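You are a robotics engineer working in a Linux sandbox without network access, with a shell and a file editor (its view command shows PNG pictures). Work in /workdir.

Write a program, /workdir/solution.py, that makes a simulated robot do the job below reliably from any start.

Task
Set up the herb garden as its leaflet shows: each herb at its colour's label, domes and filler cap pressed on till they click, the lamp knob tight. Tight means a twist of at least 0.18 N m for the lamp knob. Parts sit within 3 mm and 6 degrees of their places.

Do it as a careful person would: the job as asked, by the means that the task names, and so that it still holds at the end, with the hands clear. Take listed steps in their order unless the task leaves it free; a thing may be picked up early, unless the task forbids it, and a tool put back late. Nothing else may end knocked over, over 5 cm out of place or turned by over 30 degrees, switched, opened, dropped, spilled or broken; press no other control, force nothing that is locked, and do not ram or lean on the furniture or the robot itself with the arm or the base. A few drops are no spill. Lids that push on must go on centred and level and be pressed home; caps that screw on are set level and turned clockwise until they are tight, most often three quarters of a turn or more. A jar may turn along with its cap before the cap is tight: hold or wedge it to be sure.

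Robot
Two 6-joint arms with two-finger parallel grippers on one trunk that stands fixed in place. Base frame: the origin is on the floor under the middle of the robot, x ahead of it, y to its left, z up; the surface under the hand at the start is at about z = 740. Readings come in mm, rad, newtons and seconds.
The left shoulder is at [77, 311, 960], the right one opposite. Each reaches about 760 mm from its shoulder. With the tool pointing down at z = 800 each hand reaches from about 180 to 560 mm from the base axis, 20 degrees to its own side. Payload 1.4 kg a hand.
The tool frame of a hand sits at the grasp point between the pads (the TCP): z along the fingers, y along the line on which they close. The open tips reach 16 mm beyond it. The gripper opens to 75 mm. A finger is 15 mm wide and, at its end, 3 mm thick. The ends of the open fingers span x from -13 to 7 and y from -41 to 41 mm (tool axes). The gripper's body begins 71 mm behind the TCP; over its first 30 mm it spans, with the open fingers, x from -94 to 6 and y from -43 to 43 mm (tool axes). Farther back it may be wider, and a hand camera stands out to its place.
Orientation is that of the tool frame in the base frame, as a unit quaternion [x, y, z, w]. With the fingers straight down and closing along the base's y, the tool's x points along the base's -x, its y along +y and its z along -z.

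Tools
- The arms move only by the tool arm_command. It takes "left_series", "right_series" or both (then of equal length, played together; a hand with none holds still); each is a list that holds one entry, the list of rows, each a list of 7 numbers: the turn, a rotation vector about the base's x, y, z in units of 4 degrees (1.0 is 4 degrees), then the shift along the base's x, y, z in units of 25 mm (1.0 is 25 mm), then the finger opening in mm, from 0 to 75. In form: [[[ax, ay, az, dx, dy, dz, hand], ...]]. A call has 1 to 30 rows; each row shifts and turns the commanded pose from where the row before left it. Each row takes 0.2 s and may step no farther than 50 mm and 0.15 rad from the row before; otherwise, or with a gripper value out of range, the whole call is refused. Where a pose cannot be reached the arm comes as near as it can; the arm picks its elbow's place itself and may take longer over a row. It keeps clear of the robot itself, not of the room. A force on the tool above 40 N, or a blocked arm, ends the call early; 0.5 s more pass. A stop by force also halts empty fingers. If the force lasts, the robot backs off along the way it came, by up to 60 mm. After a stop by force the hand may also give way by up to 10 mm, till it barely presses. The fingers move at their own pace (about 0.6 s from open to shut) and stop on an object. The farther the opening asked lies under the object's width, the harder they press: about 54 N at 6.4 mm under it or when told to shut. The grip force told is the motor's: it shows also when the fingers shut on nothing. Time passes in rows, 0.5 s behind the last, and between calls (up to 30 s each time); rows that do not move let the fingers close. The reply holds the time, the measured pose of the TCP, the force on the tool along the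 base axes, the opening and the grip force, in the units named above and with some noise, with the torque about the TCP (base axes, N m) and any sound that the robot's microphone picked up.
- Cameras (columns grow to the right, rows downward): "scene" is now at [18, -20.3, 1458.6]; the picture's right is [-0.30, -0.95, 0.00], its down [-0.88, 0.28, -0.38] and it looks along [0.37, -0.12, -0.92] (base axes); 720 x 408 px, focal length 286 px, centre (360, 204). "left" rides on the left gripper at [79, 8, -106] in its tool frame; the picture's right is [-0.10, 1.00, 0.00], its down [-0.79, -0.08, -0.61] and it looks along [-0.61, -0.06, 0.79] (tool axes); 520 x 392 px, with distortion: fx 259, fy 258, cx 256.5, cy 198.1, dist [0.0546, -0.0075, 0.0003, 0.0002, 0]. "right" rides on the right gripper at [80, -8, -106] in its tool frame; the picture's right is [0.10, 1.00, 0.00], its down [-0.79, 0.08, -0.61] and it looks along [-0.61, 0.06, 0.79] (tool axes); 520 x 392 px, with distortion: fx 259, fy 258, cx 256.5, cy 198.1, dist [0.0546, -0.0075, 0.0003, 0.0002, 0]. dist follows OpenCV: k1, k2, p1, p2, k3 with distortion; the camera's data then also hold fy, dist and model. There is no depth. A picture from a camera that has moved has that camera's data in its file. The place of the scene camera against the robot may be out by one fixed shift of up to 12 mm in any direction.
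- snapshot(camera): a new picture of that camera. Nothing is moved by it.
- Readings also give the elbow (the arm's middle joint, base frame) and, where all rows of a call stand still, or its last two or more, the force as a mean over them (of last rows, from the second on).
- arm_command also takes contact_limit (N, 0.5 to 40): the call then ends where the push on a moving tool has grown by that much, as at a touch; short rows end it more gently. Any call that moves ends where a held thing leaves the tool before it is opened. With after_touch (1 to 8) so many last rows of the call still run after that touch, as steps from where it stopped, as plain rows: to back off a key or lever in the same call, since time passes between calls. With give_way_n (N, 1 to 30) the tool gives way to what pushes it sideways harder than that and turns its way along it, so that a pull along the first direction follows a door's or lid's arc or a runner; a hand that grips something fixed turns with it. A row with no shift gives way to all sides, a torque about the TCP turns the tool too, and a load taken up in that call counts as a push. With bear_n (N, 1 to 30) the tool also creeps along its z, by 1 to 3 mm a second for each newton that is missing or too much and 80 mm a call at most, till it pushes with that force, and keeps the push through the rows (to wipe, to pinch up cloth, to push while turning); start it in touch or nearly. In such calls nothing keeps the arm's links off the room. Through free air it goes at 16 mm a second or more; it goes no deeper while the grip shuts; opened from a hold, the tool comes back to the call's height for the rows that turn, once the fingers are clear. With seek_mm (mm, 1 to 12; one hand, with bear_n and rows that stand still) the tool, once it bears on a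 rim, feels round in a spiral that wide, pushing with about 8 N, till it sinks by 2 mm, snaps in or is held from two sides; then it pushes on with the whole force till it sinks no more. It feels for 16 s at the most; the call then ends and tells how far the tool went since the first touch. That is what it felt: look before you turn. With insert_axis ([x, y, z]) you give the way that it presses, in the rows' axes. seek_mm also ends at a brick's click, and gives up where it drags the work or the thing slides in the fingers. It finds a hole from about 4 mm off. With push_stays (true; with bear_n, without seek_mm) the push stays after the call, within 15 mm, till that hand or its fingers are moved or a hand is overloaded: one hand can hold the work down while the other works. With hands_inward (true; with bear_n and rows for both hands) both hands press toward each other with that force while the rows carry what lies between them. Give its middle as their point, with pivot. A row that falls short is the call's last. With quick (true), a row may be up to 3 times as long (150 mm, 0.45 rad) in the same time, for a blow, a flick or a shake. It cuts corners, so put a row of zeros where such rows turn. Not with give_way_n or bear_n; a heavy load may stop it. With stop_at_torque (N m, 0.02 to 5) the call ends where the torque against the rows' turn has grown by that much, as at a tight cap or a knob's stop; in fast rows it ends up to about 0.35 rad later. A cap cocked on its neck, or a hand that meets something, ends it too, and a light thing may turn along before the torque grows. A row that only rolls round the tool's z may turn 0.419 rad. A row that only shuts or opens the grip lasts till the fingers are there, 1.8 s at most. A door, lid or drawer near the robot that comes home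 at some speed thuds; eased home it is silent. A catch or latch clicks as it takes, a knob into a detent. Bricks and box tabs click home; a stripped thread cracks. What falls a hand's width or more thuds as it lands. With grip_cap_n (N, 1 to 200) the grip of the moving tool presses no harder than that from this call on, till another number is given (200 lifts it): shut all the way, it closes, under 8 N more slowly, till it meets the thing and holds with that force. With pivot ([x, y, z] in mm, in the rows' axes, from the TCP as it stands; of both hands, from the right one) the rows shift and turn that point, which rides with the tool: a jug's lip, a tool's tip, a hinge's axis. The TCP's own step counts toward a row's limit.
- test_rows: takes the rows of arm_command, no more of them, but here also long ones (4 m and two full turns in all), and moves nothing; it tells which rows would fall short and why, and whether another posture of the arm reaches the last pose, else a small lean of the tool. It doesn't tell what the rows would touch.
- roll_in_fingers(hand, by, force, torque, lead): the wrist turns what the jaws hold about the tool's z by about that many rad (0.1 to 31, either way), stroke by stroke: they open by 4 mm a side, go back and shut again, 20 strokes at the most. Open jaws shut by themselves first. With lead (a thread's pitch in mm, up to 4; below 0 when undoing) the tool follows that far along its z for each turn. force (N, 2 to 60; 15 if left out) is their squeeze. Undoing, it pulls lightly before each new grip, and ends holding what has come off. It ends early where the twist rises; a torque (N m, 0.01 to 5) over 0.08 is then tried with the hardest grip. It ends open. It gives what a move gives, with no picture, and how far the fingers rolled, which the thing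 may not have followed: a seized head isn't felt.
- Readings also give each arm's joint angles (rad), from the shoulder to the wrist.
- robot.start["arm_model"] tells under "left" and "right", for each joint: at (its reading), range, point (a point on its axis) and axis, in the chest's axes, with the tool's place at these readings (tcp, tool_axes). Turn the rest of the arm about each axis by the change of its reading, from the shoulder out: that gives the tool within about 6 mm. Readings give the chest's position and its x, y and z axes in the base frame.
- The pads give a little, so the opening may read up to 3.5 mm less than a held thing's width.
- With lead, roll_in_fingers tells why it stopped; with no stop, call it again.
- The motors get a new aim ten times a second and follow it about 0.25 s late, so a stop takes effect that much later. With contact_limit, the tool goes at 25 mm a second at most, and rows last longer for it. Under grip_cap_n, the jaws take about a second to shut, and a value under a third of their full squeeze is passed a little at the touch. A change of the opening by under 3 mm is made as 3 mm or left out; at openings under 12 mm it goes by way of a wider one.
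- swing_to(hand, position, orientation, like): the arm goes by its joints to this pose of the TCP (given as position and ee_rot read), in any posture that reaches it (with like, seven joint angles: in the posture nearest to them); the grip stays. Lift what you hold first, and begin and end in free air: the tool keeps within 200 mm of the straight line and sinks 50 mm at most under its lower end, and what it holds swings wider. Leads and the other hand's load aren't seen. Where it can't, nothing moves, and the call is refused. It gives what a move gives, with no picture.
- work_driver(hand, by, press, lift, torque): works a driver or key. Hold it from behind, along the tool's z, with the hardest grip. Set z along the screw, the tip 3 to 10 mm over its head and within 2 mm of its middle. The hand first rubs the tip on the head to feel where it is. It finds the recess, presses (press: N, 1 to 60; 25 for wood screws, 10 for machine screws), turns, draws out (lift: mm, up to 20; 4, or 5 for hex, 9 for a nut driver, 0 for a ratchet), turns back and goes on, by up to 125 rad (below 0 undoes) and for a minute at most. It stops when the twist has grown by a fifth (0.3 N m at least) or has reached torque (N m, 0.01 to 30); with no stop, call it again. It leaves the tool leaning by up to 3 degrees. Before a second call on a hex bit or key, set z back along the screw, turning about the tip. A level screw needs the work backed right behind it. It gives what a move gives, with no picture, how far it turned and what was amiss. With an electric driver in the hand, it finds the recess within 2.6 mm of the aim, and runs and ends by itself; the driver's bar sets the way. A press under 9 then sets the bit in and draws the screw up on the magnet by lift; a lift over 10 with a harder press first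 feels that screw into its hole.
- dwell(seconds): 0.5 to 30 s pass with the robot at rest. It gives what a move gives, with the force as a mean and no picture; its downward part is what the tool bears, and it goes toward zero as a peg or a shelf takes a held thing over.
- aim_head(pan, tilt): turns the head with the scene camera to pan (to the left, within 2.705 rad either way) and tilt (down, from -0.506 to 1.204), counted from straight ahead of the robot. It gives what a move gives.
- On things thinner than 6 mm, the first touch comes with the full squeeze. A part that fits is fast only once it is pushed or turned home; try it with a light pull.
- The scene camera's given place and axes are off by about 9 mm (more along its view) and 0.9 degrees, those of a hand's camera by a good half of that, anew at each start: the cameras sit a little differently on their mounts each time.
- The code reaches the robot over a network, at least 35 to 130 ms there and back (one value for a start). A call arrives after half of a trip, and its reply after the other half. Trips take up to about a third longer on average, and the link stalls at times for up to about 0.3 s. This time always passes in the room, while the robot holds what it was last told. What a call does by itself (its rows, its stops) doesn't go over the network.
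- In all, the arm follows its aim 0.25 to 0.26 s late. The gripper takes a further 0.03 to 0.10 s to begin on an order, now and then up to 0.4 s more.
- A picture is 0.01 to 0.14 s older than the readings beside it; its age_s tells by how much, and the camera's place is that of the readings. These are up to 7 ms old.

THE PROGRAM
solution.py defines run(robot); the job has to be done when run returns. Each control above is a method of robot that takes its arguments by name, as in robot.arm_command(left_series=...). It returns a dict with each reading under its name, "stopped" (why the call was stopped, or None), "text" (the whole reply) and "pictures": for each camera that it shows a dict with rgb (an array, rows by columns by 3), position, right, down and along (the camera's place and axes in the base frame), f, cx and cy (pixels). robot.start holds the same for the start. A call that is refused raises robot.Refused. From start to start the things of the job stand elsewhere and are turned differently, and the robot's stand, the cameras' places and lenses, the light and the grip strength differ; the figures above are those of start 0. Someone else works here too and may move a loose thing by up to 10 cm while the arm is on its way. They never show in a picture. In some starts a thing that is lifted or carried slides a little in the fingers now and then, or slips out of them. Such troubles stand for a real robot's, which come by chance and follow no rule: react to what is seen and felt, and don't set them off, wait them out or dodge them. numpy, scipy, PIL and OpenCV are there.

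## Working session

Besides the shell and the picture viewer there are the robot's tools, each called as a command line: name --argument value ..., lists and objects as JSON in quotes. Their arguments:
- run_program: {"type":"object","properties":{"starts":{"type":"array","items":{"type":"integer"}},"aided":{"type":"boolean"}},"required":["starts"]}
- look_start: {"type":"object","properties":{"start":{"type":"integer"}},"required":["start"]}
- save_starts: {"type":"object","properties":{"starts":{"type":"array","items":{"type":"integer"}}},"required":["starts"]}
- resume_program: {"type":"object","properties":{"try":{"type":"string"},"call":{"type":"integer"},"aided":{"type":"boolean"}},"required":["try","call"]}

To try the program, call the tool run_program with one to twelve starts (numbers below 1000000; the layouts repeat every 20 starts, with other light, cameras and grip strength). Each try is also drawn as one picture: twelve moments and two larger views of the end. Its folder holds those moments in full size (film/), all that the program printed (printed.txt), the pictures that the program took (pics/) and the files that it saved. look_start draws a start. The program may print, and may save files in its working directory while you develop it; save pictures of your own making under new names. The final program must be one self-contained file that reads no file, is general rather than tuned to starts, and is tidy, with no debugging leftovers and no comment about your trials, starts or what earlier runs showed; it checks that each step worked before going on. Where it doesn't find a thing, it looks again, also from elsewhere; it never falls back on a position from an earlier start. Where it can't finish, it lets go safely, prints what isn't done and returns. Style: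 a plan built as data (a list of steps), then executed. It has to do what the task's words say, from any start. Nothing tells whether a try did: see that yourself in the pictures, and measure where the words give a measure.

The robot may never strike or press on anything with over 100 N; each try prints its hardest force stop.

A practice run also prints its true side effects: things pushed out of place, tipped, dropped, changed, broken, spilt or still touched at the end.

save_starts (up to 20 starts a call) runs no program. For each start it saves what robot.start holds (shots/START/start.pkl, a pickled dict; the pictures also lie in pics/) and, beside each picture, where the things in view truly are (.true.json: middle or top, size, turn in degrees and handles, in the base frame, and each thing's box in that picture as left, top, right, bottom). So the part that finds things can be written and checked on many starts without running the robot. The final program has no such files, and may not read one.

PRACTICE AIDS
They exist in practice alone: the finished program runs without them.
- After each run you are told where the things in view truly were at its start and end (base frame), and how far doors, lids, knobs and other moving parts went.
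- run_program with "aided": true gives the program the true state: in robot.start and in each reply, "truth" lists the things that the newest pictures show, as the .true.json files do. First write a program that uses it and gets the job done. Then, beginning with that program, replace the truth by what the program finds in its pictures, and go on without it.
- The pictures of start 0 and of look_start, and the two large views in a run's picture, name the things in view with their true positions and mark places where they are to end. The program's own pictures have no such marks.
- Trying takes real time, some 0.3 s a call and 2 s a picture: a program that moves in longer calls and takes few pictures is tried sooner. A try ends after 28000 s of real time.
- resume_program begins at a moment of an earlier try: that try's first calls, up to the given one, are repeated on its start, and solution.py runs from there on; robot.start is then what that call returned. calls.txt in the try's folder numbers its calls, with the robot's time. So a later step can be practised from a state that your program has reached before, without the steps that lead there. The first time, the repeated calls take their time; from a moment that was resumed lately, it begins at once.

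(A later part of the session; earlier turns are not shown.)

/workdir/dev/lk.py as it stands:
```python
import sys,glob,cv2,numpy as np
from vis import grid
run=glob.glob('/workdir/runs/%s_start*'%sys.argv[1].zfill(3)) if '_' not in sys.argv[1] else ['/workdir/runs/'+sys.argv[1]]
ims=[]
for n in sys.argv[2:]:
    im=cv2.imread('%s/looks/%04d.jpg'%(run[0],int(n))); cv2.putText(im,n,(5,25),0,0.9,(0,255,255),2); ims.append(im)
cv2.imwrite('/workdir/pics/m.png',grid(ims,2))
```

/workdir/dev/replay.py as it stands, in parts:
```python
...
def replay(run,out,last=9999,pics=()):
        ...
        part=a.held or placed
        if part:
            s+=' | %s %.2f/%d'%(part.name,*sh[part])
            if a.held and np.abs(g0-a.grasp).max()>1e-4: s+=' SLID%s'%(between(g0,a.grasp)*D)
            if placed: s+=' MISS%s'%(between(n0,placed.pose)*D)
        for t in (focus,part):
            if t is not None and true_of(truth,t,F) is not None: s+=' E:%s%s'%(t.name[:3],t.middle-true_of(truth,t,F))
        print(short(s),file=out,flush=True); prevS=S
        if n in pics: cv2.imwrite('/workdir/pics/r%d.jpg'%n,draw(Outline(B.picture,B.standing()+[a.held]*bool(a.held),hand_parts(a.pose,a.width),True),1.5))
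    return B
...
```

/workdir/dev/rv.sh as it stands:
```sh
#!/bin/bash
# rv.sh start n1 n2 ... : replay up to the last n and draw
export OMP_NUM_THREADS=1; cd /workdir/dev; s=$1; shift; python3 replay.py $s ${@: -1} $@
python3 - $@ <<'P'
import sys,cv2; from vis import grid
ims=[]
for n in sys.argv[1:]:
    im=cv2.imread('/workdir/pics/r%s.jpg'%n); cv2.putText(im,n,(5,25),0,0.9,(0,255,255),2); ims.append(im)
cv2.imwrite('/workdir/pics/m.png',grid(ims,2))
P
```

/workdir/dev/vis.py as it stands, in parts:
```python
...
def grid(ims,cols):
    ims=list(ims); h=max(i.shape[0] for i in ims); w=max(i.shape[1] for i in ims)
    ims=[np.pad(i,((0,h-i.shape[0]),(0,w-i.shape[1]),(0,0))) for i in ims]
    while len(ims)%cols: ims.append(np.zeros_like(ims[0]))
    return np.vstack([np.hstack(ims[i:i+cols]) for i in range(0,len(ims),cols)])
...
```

```bash
cd /workdir/dev; for s in 1 3 16 18 13; do grep "dome" /tmp/rp/$s.txt | grep -v moved | awk '{if(p ~ /take/ && $2 ~ /insert/){print p; print $0} if($2 ~ /seated/) print; p=$0}' | sed 's/fix\[[^]]*\]//; s/| tank[^|]*//' | cut -c1-140; done | head -64; grep -n "mast" /tmp/rp/3.txt | cut -c1-190; sed -n '/^13[0-9] /,/^19[0-9] /p' /tmp/rp/14.txt | cut -c1-170
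```

```text
424 take r tcp[433 -218 777]  0.73 0.6s | dome 0.54/65 d[-0.1 0 0]
427 insert r tcp[432 -91 887]  0.79 0.3s | dome 0.52/31
452 seated r tcp[428 -89 872]  0.81 0.2s | dome 0.76/33 MISS[0.3 0.3 1.6 0.2 -0.3 0]
472 take r tcp[356 -218 777]  0.78 0.2s | dome 0.60/62 d[0.3 -0.3 0] E:dom[1.2 -1.2 -0.1]
475 insert r tcp[436 14 880]  0.81 0.2s | dome 0.76/29 E:dom[2.4 0.9 0.2]
490 seated r tcp[432 13 873]  0.87 0.3s | dome 0.76/33 MISS[0 -0.1 0.3 0 0.2 -0] E:dom[0.8 0.7 -1]
520 take r tcp[353 -297 778]  0.76 0.3s | dome 0.69/63 d[0.1 2 0] E:dom[-1.7 -1.5 -0.1]
523 insert r tcp[373 -95 885]  0.85 0.3s | dome 0.00/0 E:dom[-1.4 -1 1.4]
559 seated r tcp[367 -88 874]  0.88 0.3s | dome 0.00/0 MISS[0 0 0 0 0 0] E:dom[-0.7 0.1 -1.3]
587 take r tcp[433 -299 777]  0.92 0.4s | dome 0.86/63 d[-2 0.6 -0] E:dom[-0.7 -1.2 -0.1]
590 insert r tcp[377 12 890]  0.86 0.3s | dome 0.64/14 E:dom[-0.8 -1 1.8]
602 seated r tcp[366 14 874]  0.88 0.3s | dome 1.00/12 MISS[0 0.1 0.7 0.1 0 -0] E:dom[0.7 -0.2 -0.6]
460 take r tcp[436 -218 776]  0.74 0.5s | dome 0.44/62 d[-0.3 -0.3 -0] E:dom[-0.5 -1.3 -0.1]
463 insert r tcp[437 -91 886]  0.73 0.3s | dome 0.89/27 E:dom[0.1 0.3 -0.5]
480 seated r tcp[434 -89 870]  0.75 0.3s | dome 1.00/13 MISS[0.1 0.2 1.1 -0.1 -0.2 0] E:dom[-0.3 0.6 -0.2]
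499 take r tcp[361 -216 776]  0.74 0.3s | dome 0.42/60 d[-0.3 1.2 -0] E:dom[-0.3 -0.5 -0.1]
502 insert r tcp[441 15 880]  0.78 0.2s | dome 0.92/26 E:dom[0.9 0 -1]
511 seated r tcp[437 15 872]  0.80 0.2s | dome 1.00/23 MISS[0.1 0 0.9 -0.2 -0.2 0] E:dom[0 -0.1 -0.4]
538 take r tcp[359 -299 775]  0.72 0.1s | dome 0.66/63 d[-0.4 0.1 0] E:dom[-1.6 -0.7 -0.1]
541 insert r tcp[378 -91 884]  0.79 0.3s | dome 0.00/4 E:dom[-0.4 0.5 0.7]
558 seated r tcp[374 -90 871]  0.84 0.3s | dome 0.00/0 MISS[0 0 0 0 0 0] E:dom[0.9 1.8 -1.3]
578 take r tcp[436 -300 774]  0.90 0.1s | dome 0.74/57 d[-0.3 -0.2 0] E:dom[-0.4 -1.1 -0.1]
581 insert r tcp[376 12 888]  0.81 0.3s | dome 0.27/15 E:dom[0.5 0.3 1.3]
615 seated r tcp[370 10 869]  0.87 0.3s | dome 0.60/10 MISS[-0.1 0.1 0.8 -0.1 0 0] E:dom[2 -0.3 -0.5]
426 take r tcp[440 -217 778]  0.79 0.4s | dome 0.75/56 d[0.1 -0.4 0]
429 insert r tcp[437 -96 887]  0.77 0.3s | dome 0.71/17
439 seated r tcp[441 -93 873]  0.83 0.3s | dome 0.80/20 MISS[0.1 0.2 1.5 0 -0.2 -0]
454 take r tcp[359 -218 775]  0.74 0.2s | dome 0.62/53 d[0.3 -0.9 0] E:dom[2.3 -0.4 -0.1]
457 insert r tcp[436 8 880]  0.78 0.2s | dome 0.65/17 E:dom[1.3 1.2 0.7]
479 seated r tcp[436 10 872]  0.82 0.2s | dome 0.93/28 MISS[0.1 0 1 -0.1 0 0] E:dom[-0.4 1.1 -0.3]
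503 take r tcp[357 -298 777]  0.81 0.4s | dome 0.72/58 d[-3 0.2 0] E:dom[-1.3 -0.8 -0.1]
506 insert r tcp[374 -98 883]  0.82 0.3s | dome 0.00/0 E:dom[-0.9 0.3 -0]
517 seated r tcp[373 -94 876]  0.82 0.3s | dome 0.00/0 MISS[0 0 0 0 0 0] E:dom[-0.4 1.2 -1.3]
536 take r tcp[437 -299 776]  0.91 0.1s | dome 0.79/56 d[-0.3 0 0]
539 insert r tcp[375 10 889]  0.86 0.4s | dome 0.00/0
549 seated r tcp[373 11 869]  0.90 0.4s | dome 0.00/0 MISS[0 0 0 0 0 0]
470 take r tcp[444 -215 776]  0.83 0.1s | dome 0.55/60 d[0.1 -0.1 0] E:dom[1.3 -0.9 -0.1]
473 insert r tcp[436 -92 885]  0.80 0.3s | dome 0.73/22 E:dom[1.8 1.2 -0.6]
484 seated r tcp[438 -91 869]  0.82 0.3s | dome 1.00/24 MISS[0.2 0.2 1.8 -0.1 -0.4 -0] E:dom[-0.8 0.9 0.5]
504 take r tcp[363 -216 774]  0.78 0.8s | dome 0.79/56 d[-3.3 -0.4 -0] E:dom[-0.4 -0.8 -0.1]
507 insert r tcp[430 13 877]  0.81 0.3s | dome 0.53/17 E:dom[-1.1 -0.4 -0.8]
522 seated r tcp[436 11 873]  0.84 0.3s | dome 0.60/30 MISS[0.2 -0.5 1.2 -0.2 -0.1 0] E:dom[-1.3 0.6 -0.1]
550 take r tcp[363 -298 774]  0.66 0.9s | dome 0.41/62 d[-0.4 -1.2 -0] E:dom[-0.5 -1.6 -0.1]
553 insert r tcp[368 -92 882]  0.84 0.4s | dome 0.00/0 E:dom[1.4 0.5 0.3]
563 seated r tcp[374 -95 871]  0.87 0.4s | dome 0.00/0 MISS[0 0 0 0 0 0] E:dom[-1.1 0.5 -1.3]
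581 take r tcp[443 -298 772]  0.70 0.4s | dome 0.40/64 d[-1.1 -1.1 0] E:dom[1.3 -0.9 -0.1]
584 insert r tcp[365 10 883]  0.87 0.3s | dome 0.25/12 E:dom[1.4 1.2 0.3]
616 seated r tcp[372 9 868]  0.91 0.4s | dome 0.00/0 MISS[0 0 0 0 0 0] E:dom[0.2 0.2 -1.3]
452 take r tcp[436 -218 776]  0.84 0.1s | dome 0.64/75 d[0.1 0.3 0] E:dom[0.8 -2.8 -0.1]
455 insert r tcp[431 -89 885]  0.80 0.2s | dome 0.50/30 E:dom[2.6 -0.4 -0.2]
465 seated r tcp[432 -89 870]  0.86 0.2s | dome 0.94/17 MISS[0.2 0.2 1.7 0 -0.3 0] E:dom[-0.8 -0.4 0.4]
482 take r tcp[356 -220 773]  0.76 0.6s | dome 0.69/64 d[-2.5 -1.2 -0] E:dom[-0.2 -2.2 -0.1]
485 insert r tcp[430 15 878]  0.85 0.2s | dome 0.52/27 E:dom[0.4 -0.6 -0.9]
501 seated r tcp[431 14 864]  0.87 0.2s | dome 1.00/23 MISS[0.2 -0.2 1 -0.1 -0.2 -0] E:dom[-0.2 -0.4 -0.3]
524 take r tcp[360 -301 775]  0.70 0.2s | dome 0.60/63 d[-0.2 -0.2 0] E:dom[-2.2 -1.5 -0.1]
527 insert r tcp[370 -85 883]  0.85 0.3s | dome 0.00/0 E:dom[-0.9 -0.1 1.8]
538 seated r tcp[370 -90 870]  0.88 0.3s | dome 0.00/0 MISS[0 0 0 0 0 0] E:dom[0.5 -0.1 -1.3]
564 take r tcp[439 -299 776]  0.82 0.2s | dome 0.62/71 d[0 1.2 0] E:dom[1 -0.4 -0.1]
567 insert r tcp[372 18 890]  0.89 0.2s | dome 0.40/25 E:dom[0.7 -0.1 0.8]
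583 seated r tcp[370 12 872]  0.89 0.2s | dome 0.92/12 MISS[0 0.1 0.5 -0.1 0 0] E:dom[0.8 0.2 -0.8]
213:628 take l tcp[568 123 870] fix[0 -0.4 -0.6 0 -0.1 0.1] 0.88 0.1s | mast 0.82/130 d[0.5 0.2 -0.1] E:mas[-3.4 1.2 -0.1]
214:632 take l tcp[613 122 861] fix[0 -0.8 0.4 -0.1 0 -0] 0.92 0.1s | mast 0.91/146 d[0.2 0.1 -0] E:mas[-1.6 1.3 -0.2]
215:635 take l tcp[619 122 866] fix[-0.8 0 -0.6 0.1 0.1 -0.1] 0.90 0.1s | mast 0.92/150 d[0 -0.1 -0.5] E:mas[-0.8 1.1 -0.2]
216:638 take l tcp[620 123 864] fix[0.1 0.3 0.1 0 0 0] 0.90 0.1s | mast 0.89/154 d[0 -0.2 -0.4] E:mas[-0.2 1 -0.3]
217:640 take l tcp[619 124 860] fix[-0.1 -0.4 0 0 0.1 -0] 0.92 0.1s | mast 0.94/121 d[0 0.1 0] E:mas[-0.1 0.5 -0.3]
218:643 insert l tcp[479 -27 946] fix[-0.7 0.2 -0.2 0 0.2 0] 0.92 0.1s | tank 0.93/120 d[-0.5 0 -0.3] | mast 0.56/133 E:mas[-4.3 0.4 1.3]
219:646 insert l tcp[475 -38 917] fix[0.1 0.3 0.1 0 0 -0] 0.89 0.1s | tank 0.83/128 d[-0.4 -0.2 0.2] | mast 0.64/126 E:mas[-4.7 0.7 0.8]
220:649 insert l tcp[474 -38 920] fix[0.1 -0.1 -0.2 -0.1 0.1 -0.1] 0.87 0.1s | tank 0.77/126 d[0 0.2 -0.1] | mast 0.61/125 E:mas[-4.7 0.7 1.4]
221:652 insert l tcp[475 -38 919] fix[0.1 0.2 -0.1 0 0 0] 0.89 0.1s | tank 0.81/128 d[0.2 -0.2 0.1] | mast 0.64/125 E:mas[-4.3 0.6 0.7]
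222:654 insert l tcp[476 -39 917] fix[-0.3 -0.1 0 -0.1 0 -0] 0.87 0.1s | tank 0.75/135 d[0 0.3 -0.1] | mast 0.46/131 SLID[-4.6 1.3 3.4 -0.3 -2.9 0.6] E:mas[-2.6 1.7 0.1]
223:658 insert l tcp[477 -39 922] fix[-0.4 0 -0.1 0.1 0 -0.1] 0.88 0.1s | tank 0.76/145 d[0.1 0.1 -0] | mast 0.77/147 E:mas[-2.2 1.2 0.3]
224:661 insert l tcp[475 -38 919] fix[-0.2 0.1 -0.4 0 0 0] 0.88 0.1s | tank 0.79/143 d[0 0 0] | mast 0.78/149 E:mas[-2.5 1.1 0.1]
225:664 insert l tcp[475 -38 921] fix[0.1 0 0.1 0 0 -0] 0.88 0.1s | tank 0.74/140 d[-0.1 0 -0] | mast 0.83/150 E:mas[-2.4 1.5 -0.2]
226:666 insert l tcp[476 -39 917] fix[0.2 0 0.3 0 -0.1 0.1] 0.88 0.1s | tank 0.80/152 d[0 0.1 -0] | mast 0.78/151 E:mas[-2.5 1.7 0]
227:670 insert l tcp[474 -36 924] fix[0.5 0.3 -0.1 0 0 0.1] 0.89 0.1s | tank 0.81/142 d[-0.1 0 -0] | mast 0.76/151 E:mas[-3 1.3 0.6]
228:673 insert l tcp[473 -37 923] fix[-0.4 -0.3 0.3 0 0 -0.1] 0.87 0.1s | tank 0.74/137 d[0.2 0 0.2] | mast 0.79/151 E:mas[-2.4 2 -0.2]
229:675 insert l tcp[473 -38 920] fix[0.6 0.4 0 0 -0.1 0.2] 0.89 0.1s | tank 0.80/142 d[-0.2 0 -0.1] | mast 0.82/152 E:mas[-2.7 0.8 0.4]
230:677 insert l tcp[473 -38 917] fix[-0.3 -0.1 -0.2 0 0.1 -0] 0.87 0.1s | tank 0.76/144 d[0.2 -0.2 0.1] | mast 0.81/151 E:mas[-3.1 1 -0]
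231:681 insert l tcp[472 -38 918] fix[0 -0.5 0.6 -0.2 -0.1 -0.1] 0.87 0.1s | tank 0.73/132 d[-0.2 0.4 -0.1] | mast 0.82/150 E:mas[-3 1.5 -0.2]
232:684 insert l tcp[474 -38 923] fix[-0.1 0.2 -0.7 0.2 0.1 -0.1] 0.90 0.1s | tank 0.81/140 d[0.2 -0.1 0] | mast 0.81/151 E:mas[-2.4 1.7 0.6]
233:687 insert l tcp[473 -36 923] fix[-0.1 -0.4 0.5 -0.1 -0.1 -0] 0.89 0.1s | tank 0.79/142 d[0 0 0.1] | mast 0.76/149 E:mas[-2.8 1.7 0]
234:689 insert l tcp[476 -38 917] fix[0 -0.1 0.8 -0.1 -0.1 0] 0.88 0.1s | tank 0.79/149 d[-0.1 0 -0] | mast 0.75/152 E:mas[-3 1.4 -0.1]
235:693 insert l tcp[474 -36 920] fix[-0.5 0.3 -1.7 0.2 0.3 0] 0.89 0.1s | tank 0.82/146 d[0.1 -0.1 -0] | mast 0.80/148 E:mas[-2.9 1.3 0.2]
236:695 insert l tcp[475 -39 921] fix[0.4 0.4 0.2 0 -0.1 0.1] 0.88 0.1s | tank 0.74/144 d[-0.2 -0.2 0] | mast 0.77/148 E:mas[-2.8 0.8 -0]
237:697 insert l tcp[475 -39 917] fix[0.3 -0.2 0.9 -0.1 -0.2 0] 0.87 0.1s | tank 0.77/150 d[0 0.2 0] | mast 0.82/148 E:mas[-2.8 1.4 -0]
238:701 insert l tcp[477 -40 919] fix[-0.3 -0.2 -0.7 0 0.1 -0.1] 0.88 0.1s | tank 0.80/149 d[0 0 0] | mast 0.80/147 E:mas[-2.3 1.2 0.7]
239:704 insert l tcp[477 -39 920] fix[0.1 -0.3 -0.1 -0.1 0 -0] 0.88 0.1s | tank 0.79/145 d[0 0.3 -0.1] | mast 0.78/150 E:mas[-2.4 1.8 -0.1]
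240:707 insert l tcp[476 -35 922] fix[0.4 0.6 0.4 0.1 -0.1 0.2] 0.88 0.1s | tank 0.80/143 d[0 -0.1 -0] | mast 0.76/148 E:mas[-2.9 1.7 -0.1]
241:709 insert l tcp[477 -36 917] fix[-0.3 0.1 0.1 0 0 -0] 0.87 0.1s | tank 0.75/147 d[0 -0.2 0.1] | mast 0.76/152 E:mas[-2.7 1.1 -0.1]
242:713 insert l tcp[471 -37 920] fix[0 0.1 0.1 0 0.1 0] 0.89 0.1s | tank 0.80/134 d[0 0 -0] | mast 0.83/153 E:mas[-2.9 0.9 0.1]
243:716 insert l tcp[471 -38 921] fix[0.5 0.1 0 0 -0.1 0.1] 0.88 0.1s | tank 0.77/135 d[-0.1 0 -0] | mast 0.85/149 E:mas[-2.8 1.6 0.6]
244:719 insert l tcp[471 -38 920] fix[-0.2 0.1 -0.4 0.1 0.1 -0] 0.86 0.1s | tank 0.73/130 d[0.1 0 -0] | mast 0.83/154 E:mas[-2.3 1.6 0.2]
245:721 insert l tcp[469 -37 907] fix[0 -0.5 0.5 -0.1 -0.1 -0] 0.91 0.1s | tank 0.90/137 d[0 0.1 -0] | mast 0.91/134 E:mas[-2.6 1.1 0.1]
246:723 insert l tcp[472 -38 873] fix[-0.4 0.1 -0.4 0.1 0.1 -0.1] 0.87 0.2s | tank 0.81/196 d[0.1 -0.2 -0.1] | mast 0.75/116 E:mas[-1.8 1.4 0.2]
247:727 seated l tcp[474 -40 903] fix[0.2 -0.9 0.2 -0.1 -0.1 0] 0.85 0.1s | tank 0.73/156 d[0 -0.2 0.1] | mast 0.81/195 MISS[1.2 0.4 0.6 0.1 -0.9 -0.1] E:mas[0.1 0.4 0.5]
133 take r tcp[572 -32 779] fix[-0.2 -0.1 0.1 -0.1 0 -0] 0.79 0.1s | deck 0.98/706 d[-0.2 0 -0.1] E:dec[0.4 -0.3 4]
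136 take r tcp[574 -31 781] fix[0 -0.6 0.4 0 0.1 -0] 0.83 0.1s | deck 0.98/715 d[0.3 0.1 0.1] E:dec[0.7 -0.1 4]
138 take r tcp[574 -31 781] fix[-0.1 -0.5 -0.2 0 0.1 0] 0.81 0.1s | deck 0.97/726 d[-0.1 0.6 0] E:dec[0.6 -0.5 3]
141 insert r tcp[401 -38 854] fix[0.4 -1.8 -1.7 -0.1 -0.1 -0.2] 0.88 0.2s | tank 0.00/2 d[0 0 0] | deck 0.90/975 E:dec[0.8 0.8 3.3]
143 put_down< r tcp[587 -19 877] fix[0.1 0.1 0.5 0.1 0 -0] 0.49 0.2s | deck 0.82/984
146 put_down< r tcp[576 -33 785] fix[-1.2 0.2 0.3 -0.1 0.1 0] 0.81 0.1s | deck 0.30/741 SLID[1.1 0 -0.9 0.2 2.9 0.1] E:dec[1.4 0.2 3.9]
148 put_down< r tcp[576 -32 781] fix[0.2 0.8 -1.3 -0.1 -0.1 -0] 0.67 0.3s | deck 0.96/671 E:dec[0.9 -0.2 3.4]
152 put_down< r tcp[578 -36 800] fix[-0.6 1 1.2 0.2 0 0.4] 0.67 0.3s | deck 0.98/652 d[1.7 -1.9 -1.4] E:dec[-0.2 1 4]
156 take r tcp[579 -40 812] fix[0 -1.4 -0.4 0 0.1 -0.3] 0.92 0.5s | deck 0.99/621 d[0.7 -0.4 -0.2] E:dec[0.5 0.7 4]
159 take r tcp[579 -35 780] fix[0.5 -0.5 1 0 -0.1 -0.1] 0.85 0.1s | deck 0.98/723 d[0 0 -0] E:dec[0.5 0.7 4]
161 take r tcp[579 -34 779] fix[-0.6 0.4 0 0 0 0.1] 0.82 0.1s | deck 0.97/735 d[0.1 0.6 0.1] E:dec[0.6 0.3 4]
164 insert r tcp[403 -38 851] fix[0.3 -1.5 -1.8 -0.1 0 -0.2] 0.87 0.2s | tank 0.00/0 d[0 0 0] | deck 0.89/980 E:dec[1.1 2.1 4.9]
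166 put_down< r tcp[580 -23 860] fix[0 0 -0.3 0 0 -0] 0.38 0.2s | deck 0.84/989
168 put_down< r tcp[578 -35 783] fix[-0.8 -0.1 1.5 0 0 0] 0.80 0.1s | deck 0.89/762 E:dec[1.3 0.4 3.7]
170 put_down< r tcp[581 -34 780] fix[-0.6 0.6 -1.6 0 0.1 0.1] 0.79 0.2s | deck 0.89/733 E:dec[1.1 0.2 3.7]
174 put_down< r tcp[589 -33 810] fix[-3.2 1.8 -0.6 0 0.1 0.7] 0.68 0.3s | deck 0.99/608 d[2.1 -1.5 -1.5] E:dec[-2.5 0.7 4]
  moved deck 0.49 [np.float64(0.79), np.float64(0.81), np.float64(0.8)] [2.2 0.2 0. ]
178 take r tcp[577 -45 798] fix[0 -2.6 -1.5 -0.2 0.2 -0.4] 0.87 0.8s | deck 0.99/809 d[3.2 0 -0.4] E:dec[0.7 0.6 4]
183 take r tcp[587 -35 779] fix[0.5 0 2.7 0.1 -0.4 -0.2] 0.86 0.2s | deck 0.98/770 d[0 -0.7 -0.2] E:dec[0.7 -0.1 4]
185 take r tcp[587 -36 779] fix[-0.3 -0.4 -0.6 -0.1 0.1 0] 0.86 0.1s | deck 0.97/791 d[0.1 0.4 -0.1] E:dec[0.8 0.3 3]
188 insert r tcp[405 -38 850] fix[0 0.4 -0.1 0.1 -0.1 0.2] 0.25 0.9s | tank 0.00/0 d[0 0 0] | deck 0.87/980 E:dec[-9.2 -6 -5.4]
190 put_down< r tcp[599 -36 849] fix[0.1 0 0.1 0 0 -0] 0.78 0.1s | deck 0.82/1004
```

```bash
cd /workdir/dev; sed -i 's/hand_parts(a.pose,a.width),True),1.5))/hand_parts(a.pose,a.width),True),2))/' replay.py; ./rv.sh 14 71 188 & sleep 20; OMP_NUM_THREADS=1 python3 replay.py 3 721 640 643 658 689 721; wait; python3 - <<'E'
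import cv2; from vis import grid
ims=[cv2.imread('/workdir/pics/r%d.jpg'%n)[:,330:750] for n in (640,643,658,689,721)]
cv2.imwrite('/workdir/pics/m.png',grid(ims,5))
E
```

```text
[ WARN:0@0.160] global loadsave.cpp:275 findDecoder imread_('/workdir/pics/r71.jpg'): can't open/read file: check file path/integrity
Traceback (most recent call last):
  File "<stdin>", line 5, in <module>
  File "/workdir/dev/vis.py", line 15, in grid
    ims=list(ims); h=max(i.shape[0] for i in ims); w=max(i.shape[1] for i in ims)
                     ~~~^^^^^^^^^^^^^^^^^^^^^^^^^
  File "/workdir/dev/vis.py", line 15, in <genexpr>
    ims=list(ims); h=max(i.shape[0] for i in ims); w=max(i.shape[1] for i in ims)
                         ^^^^^^^
AttributeError: 'NoneType' object has no attribute 'shape'
```

View /workdir/pics/m.png

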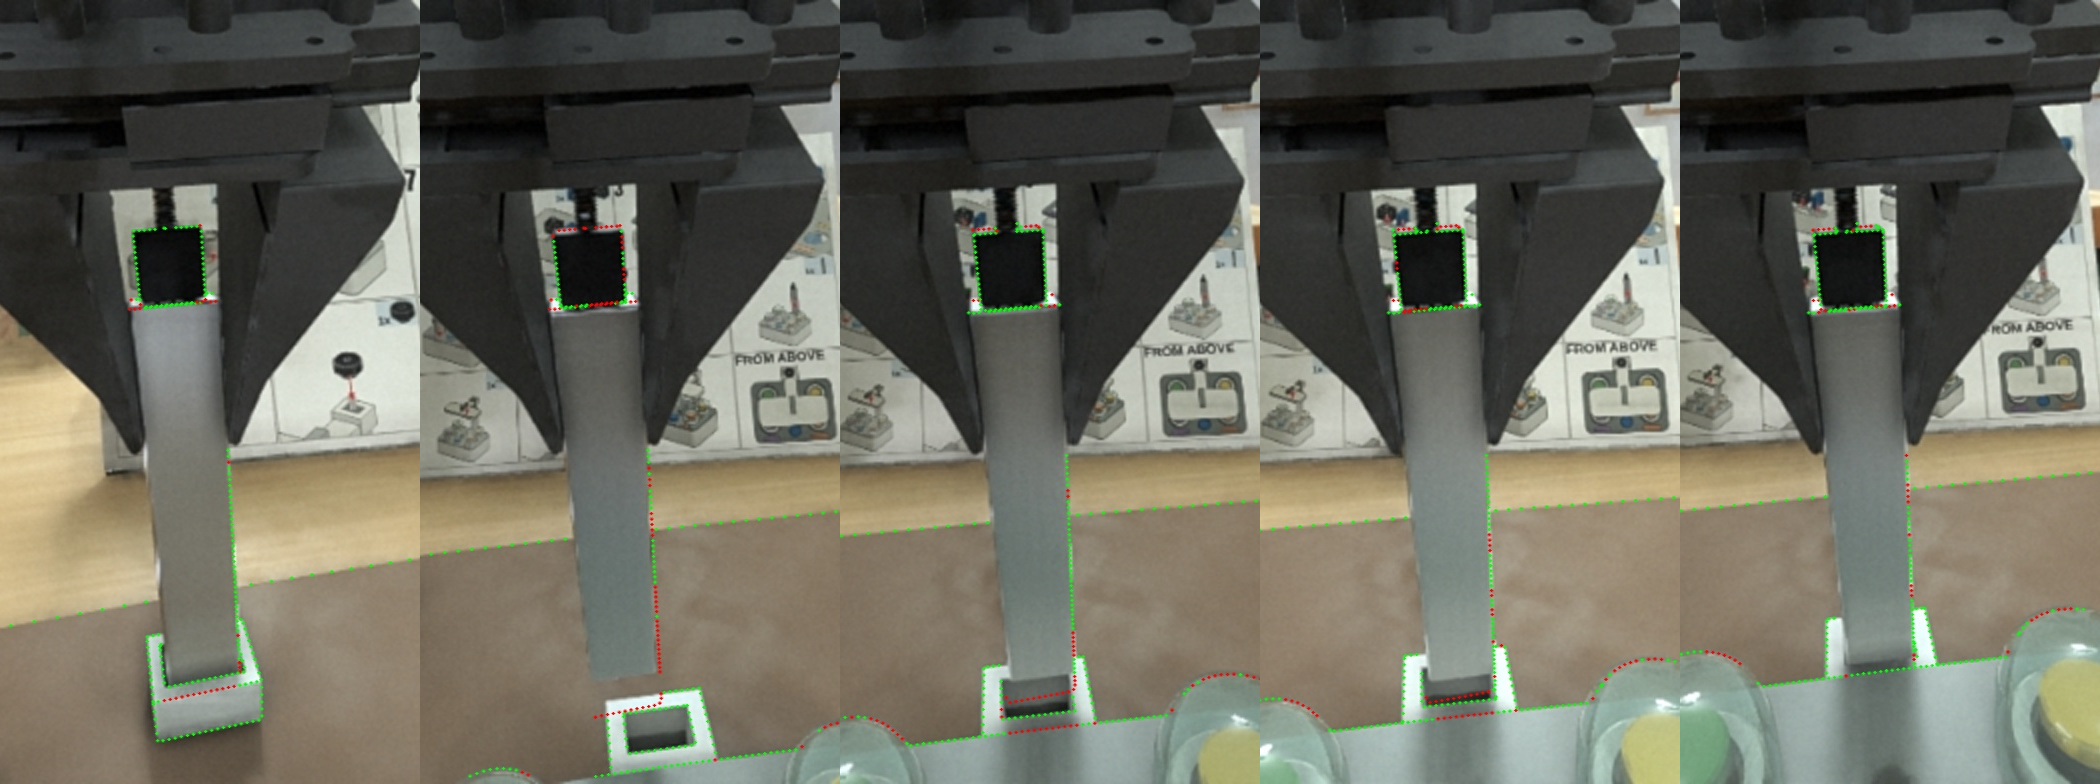

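View /workdir/pics/r188.jpg

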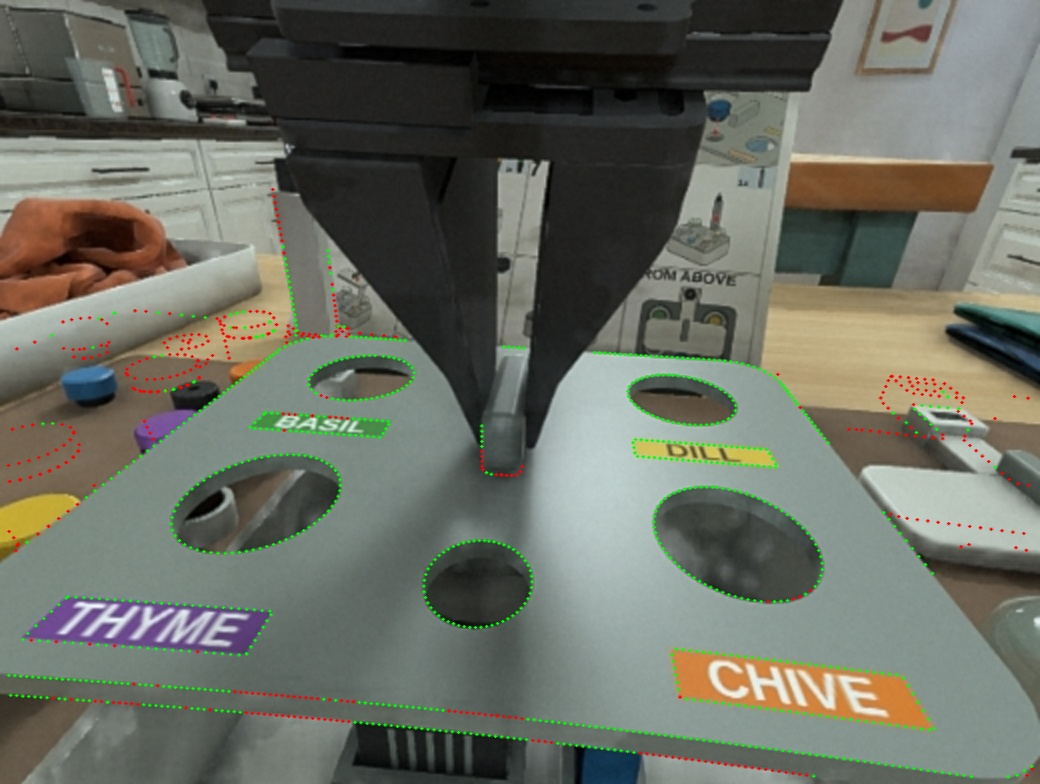

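```bash
cd /workdir/dev; sed -n '/^13[0-9] /,/^21[0-9] /p' ../runs/024_start14/log.txt | cut -c1-210 | tail -22; grep -n "^18[5-9]\|^190" ../runs/024_start14/calls.txt | cut -c1-200; python3 lk.py 024_start14 141 185 188 190
```

```text
156 278s take r tcp[579 -40 812] fix[-0.2 -3.3 1 0.1 0 -0.4] w26.4 | deck 0.99/629 d[-0.5 -0.4 -0.1] E:dec[0.4 0.4 4]
159 281s take r tcp[579 -35 780] fix[0.6 -0.6 0.9 -0.1 -0.1 -0.1] w26.4 | deck 0.98/718 d[0.1 0.2 0] E:dec[0.5 0.6 4]
161 283s take r tcp[579 -33 779] fix[-0.5 0.7 -0.1 0 0 0.1] w9.5 | deck 0.98/734 d[0 0.8 0] E:dec[0.5 0.6 4]
164 289s insert r tcp[403 -36 850] fix[5.7 -0.5 -1 -1.2 -0.8 -0.3] w9.5 | tank 0.00/0 d[0 0 0] | deck 0.89/980 rel[6.3 0.4 70.9][-1.1 -0.4 -0.2] E:dec[1.6 3.8 3.9]
P deck onto the tank: the tank is gone
166 293s put_down<clear_hands r tcp[582 -24 862] fix[-2.7 1.7 1.2 3.9 1.1 -2.2] w9.5 | deck 0.84/987 rel[186.2 9 83.2][5.4 -1.1 -2.1] E:dec[25.8 11.2 35.1]
168 300s put_down<clear_hands r tcp[577 -36 779] fix[-4.1 -3 -2.8 -3.2 2 2.2] w9.5 | deck 0.89/760 rel[178.2 -7.4 0.2][-3.1 2.9 2.2] E:dec[-0.4 -0.9 0.2]
170 302s put_down<clear_hands r tcp[580 -33 778] fix[-1.3 4.2 -1.8 -1 -0.7 1.3] w9.5 | deck 0.90/731 rel[182.3 -3.7 -1.4][-1.8 0.7 1.4] E:dec[-0.1 0.6 1.6]
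174 307s put_down<clear_hands r tcp[590 -35 810] fix[-0.7 -0.3 0.9 1.7 -1.3 0.3] w20.5 | deck 0.99/608 d[-0.3 0 -0] E:dec[-1.6 -0.9 4]
178 325s take r tcp[577 -46 798] fix[-0.4 -4.2 1 -0.3 0.1 -1.2] w26.4 | deck 0.99/805 d[2.2 0.5 -0.8] E:dec[0.6 -0.4 4]
183 330s take r tcp[587 -35 779] fix[0.7 0.6 1.2 0.1 -0.4 -0] w26.4 | deck 0.98/763 d[0.1 0.2 -0] E:dec[0.6 -0.2 4]
185 332s take r tcp[587 -36 779] fix[-0.3 -0.2 -0.7 -0.1 0.1 0.1] w9.5 | deck 0.97/791 d[0 0 -0.1] E:dec[0.6 0.4 3]
188 338s insert r tcp[397 -39 847] fix[0 0 0 0 0 0] w9.5 | tank 0.00/0 d[0 0 0] | deck 0.00/0 rel[-0.8 -1.7 68][-0.3 0.8 -0.2] E:dec[-17.2 -6.8 -9]
P deck onto the tank: the tank is gone
190 344s put_down<clear_hands r tcp[596 -39 850] fix[0.6 0.6 1.7 4.4 -0.1 -2] w9.5 | deck 0.82/1001 rel[199.8 -6.9 71.5][5.7 -2.8 -2.6] E:dec[32.4 14.8 54.4]
192 349s put_down<clear_hands r tcp[580 -48 787] fix[-3.5 -2.8 3.3 -4.8 1.1 1.4] w9.5 | deck 0.71/836 rel[180.7 -20.3 8.6][-4.3 1.7 1.5] E:dec[-2.8 -2.2 6.5]
194 352s put_down<clear_hands r tcp[582 -46 782] fix[1.2 2 -1.8 0.1 0 0.6] w9.5 | deck 0.55/824 SLID[-0.1 0.2 0.1 -0.4 -0.1 0.4] rel[183.3 -15.9 2.9][-0.2 0.7 0.7] E:dec[-2.7 -3 5.9]
198 357s put_down<clear_hands r tcp[583 -45 801] fix[-1 0 -3.9 0.5 -0.8 -0.3] w20.5 | deck 0.98/648 d[0.3 0.9 -0.3] E:dec[-3.1 -3.8 4]
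202 375s take r tcp[580 -47 811] fix[2.5 0.8 2.9 0.1 -0.3 -0.1] w26.4 | deck 0.99/650 d[1.4 2.1 -0] E:dec[-1.7 -1.7 4]
207 379s take r tcp[585 -41 779] fix[0.8 2 -0.9 -0.2 0 0.2] w26.4 | deck 0.98/736 d[0.8 0.6 0.2] E:dec[-1 -1.1 4]
209 381s take r tcp[582 -42 779] fix[0.2 1.3 -0.3 -0.1 0.1 0.4] w26.4 | deck 0.97/792 d[1.2 0.5 0.2] E:dec[0.2 -0.6 4]
211 382s take r tcp[583 -42 779] fix[-0.7 0.7 -1 0 0.1 0.1] w26.4 | deck 0.98/805 d[0 0.1 0.1] E:dec[0.2 -0.5 4]
185:185 331.9 s snapshot
186:186 334.1 s arm_command
187:187 338.1 s arm_command
188:188 338.3 s snapshot
189:189 343.5 s arm_command
190:190 343.6 s snapshot
```

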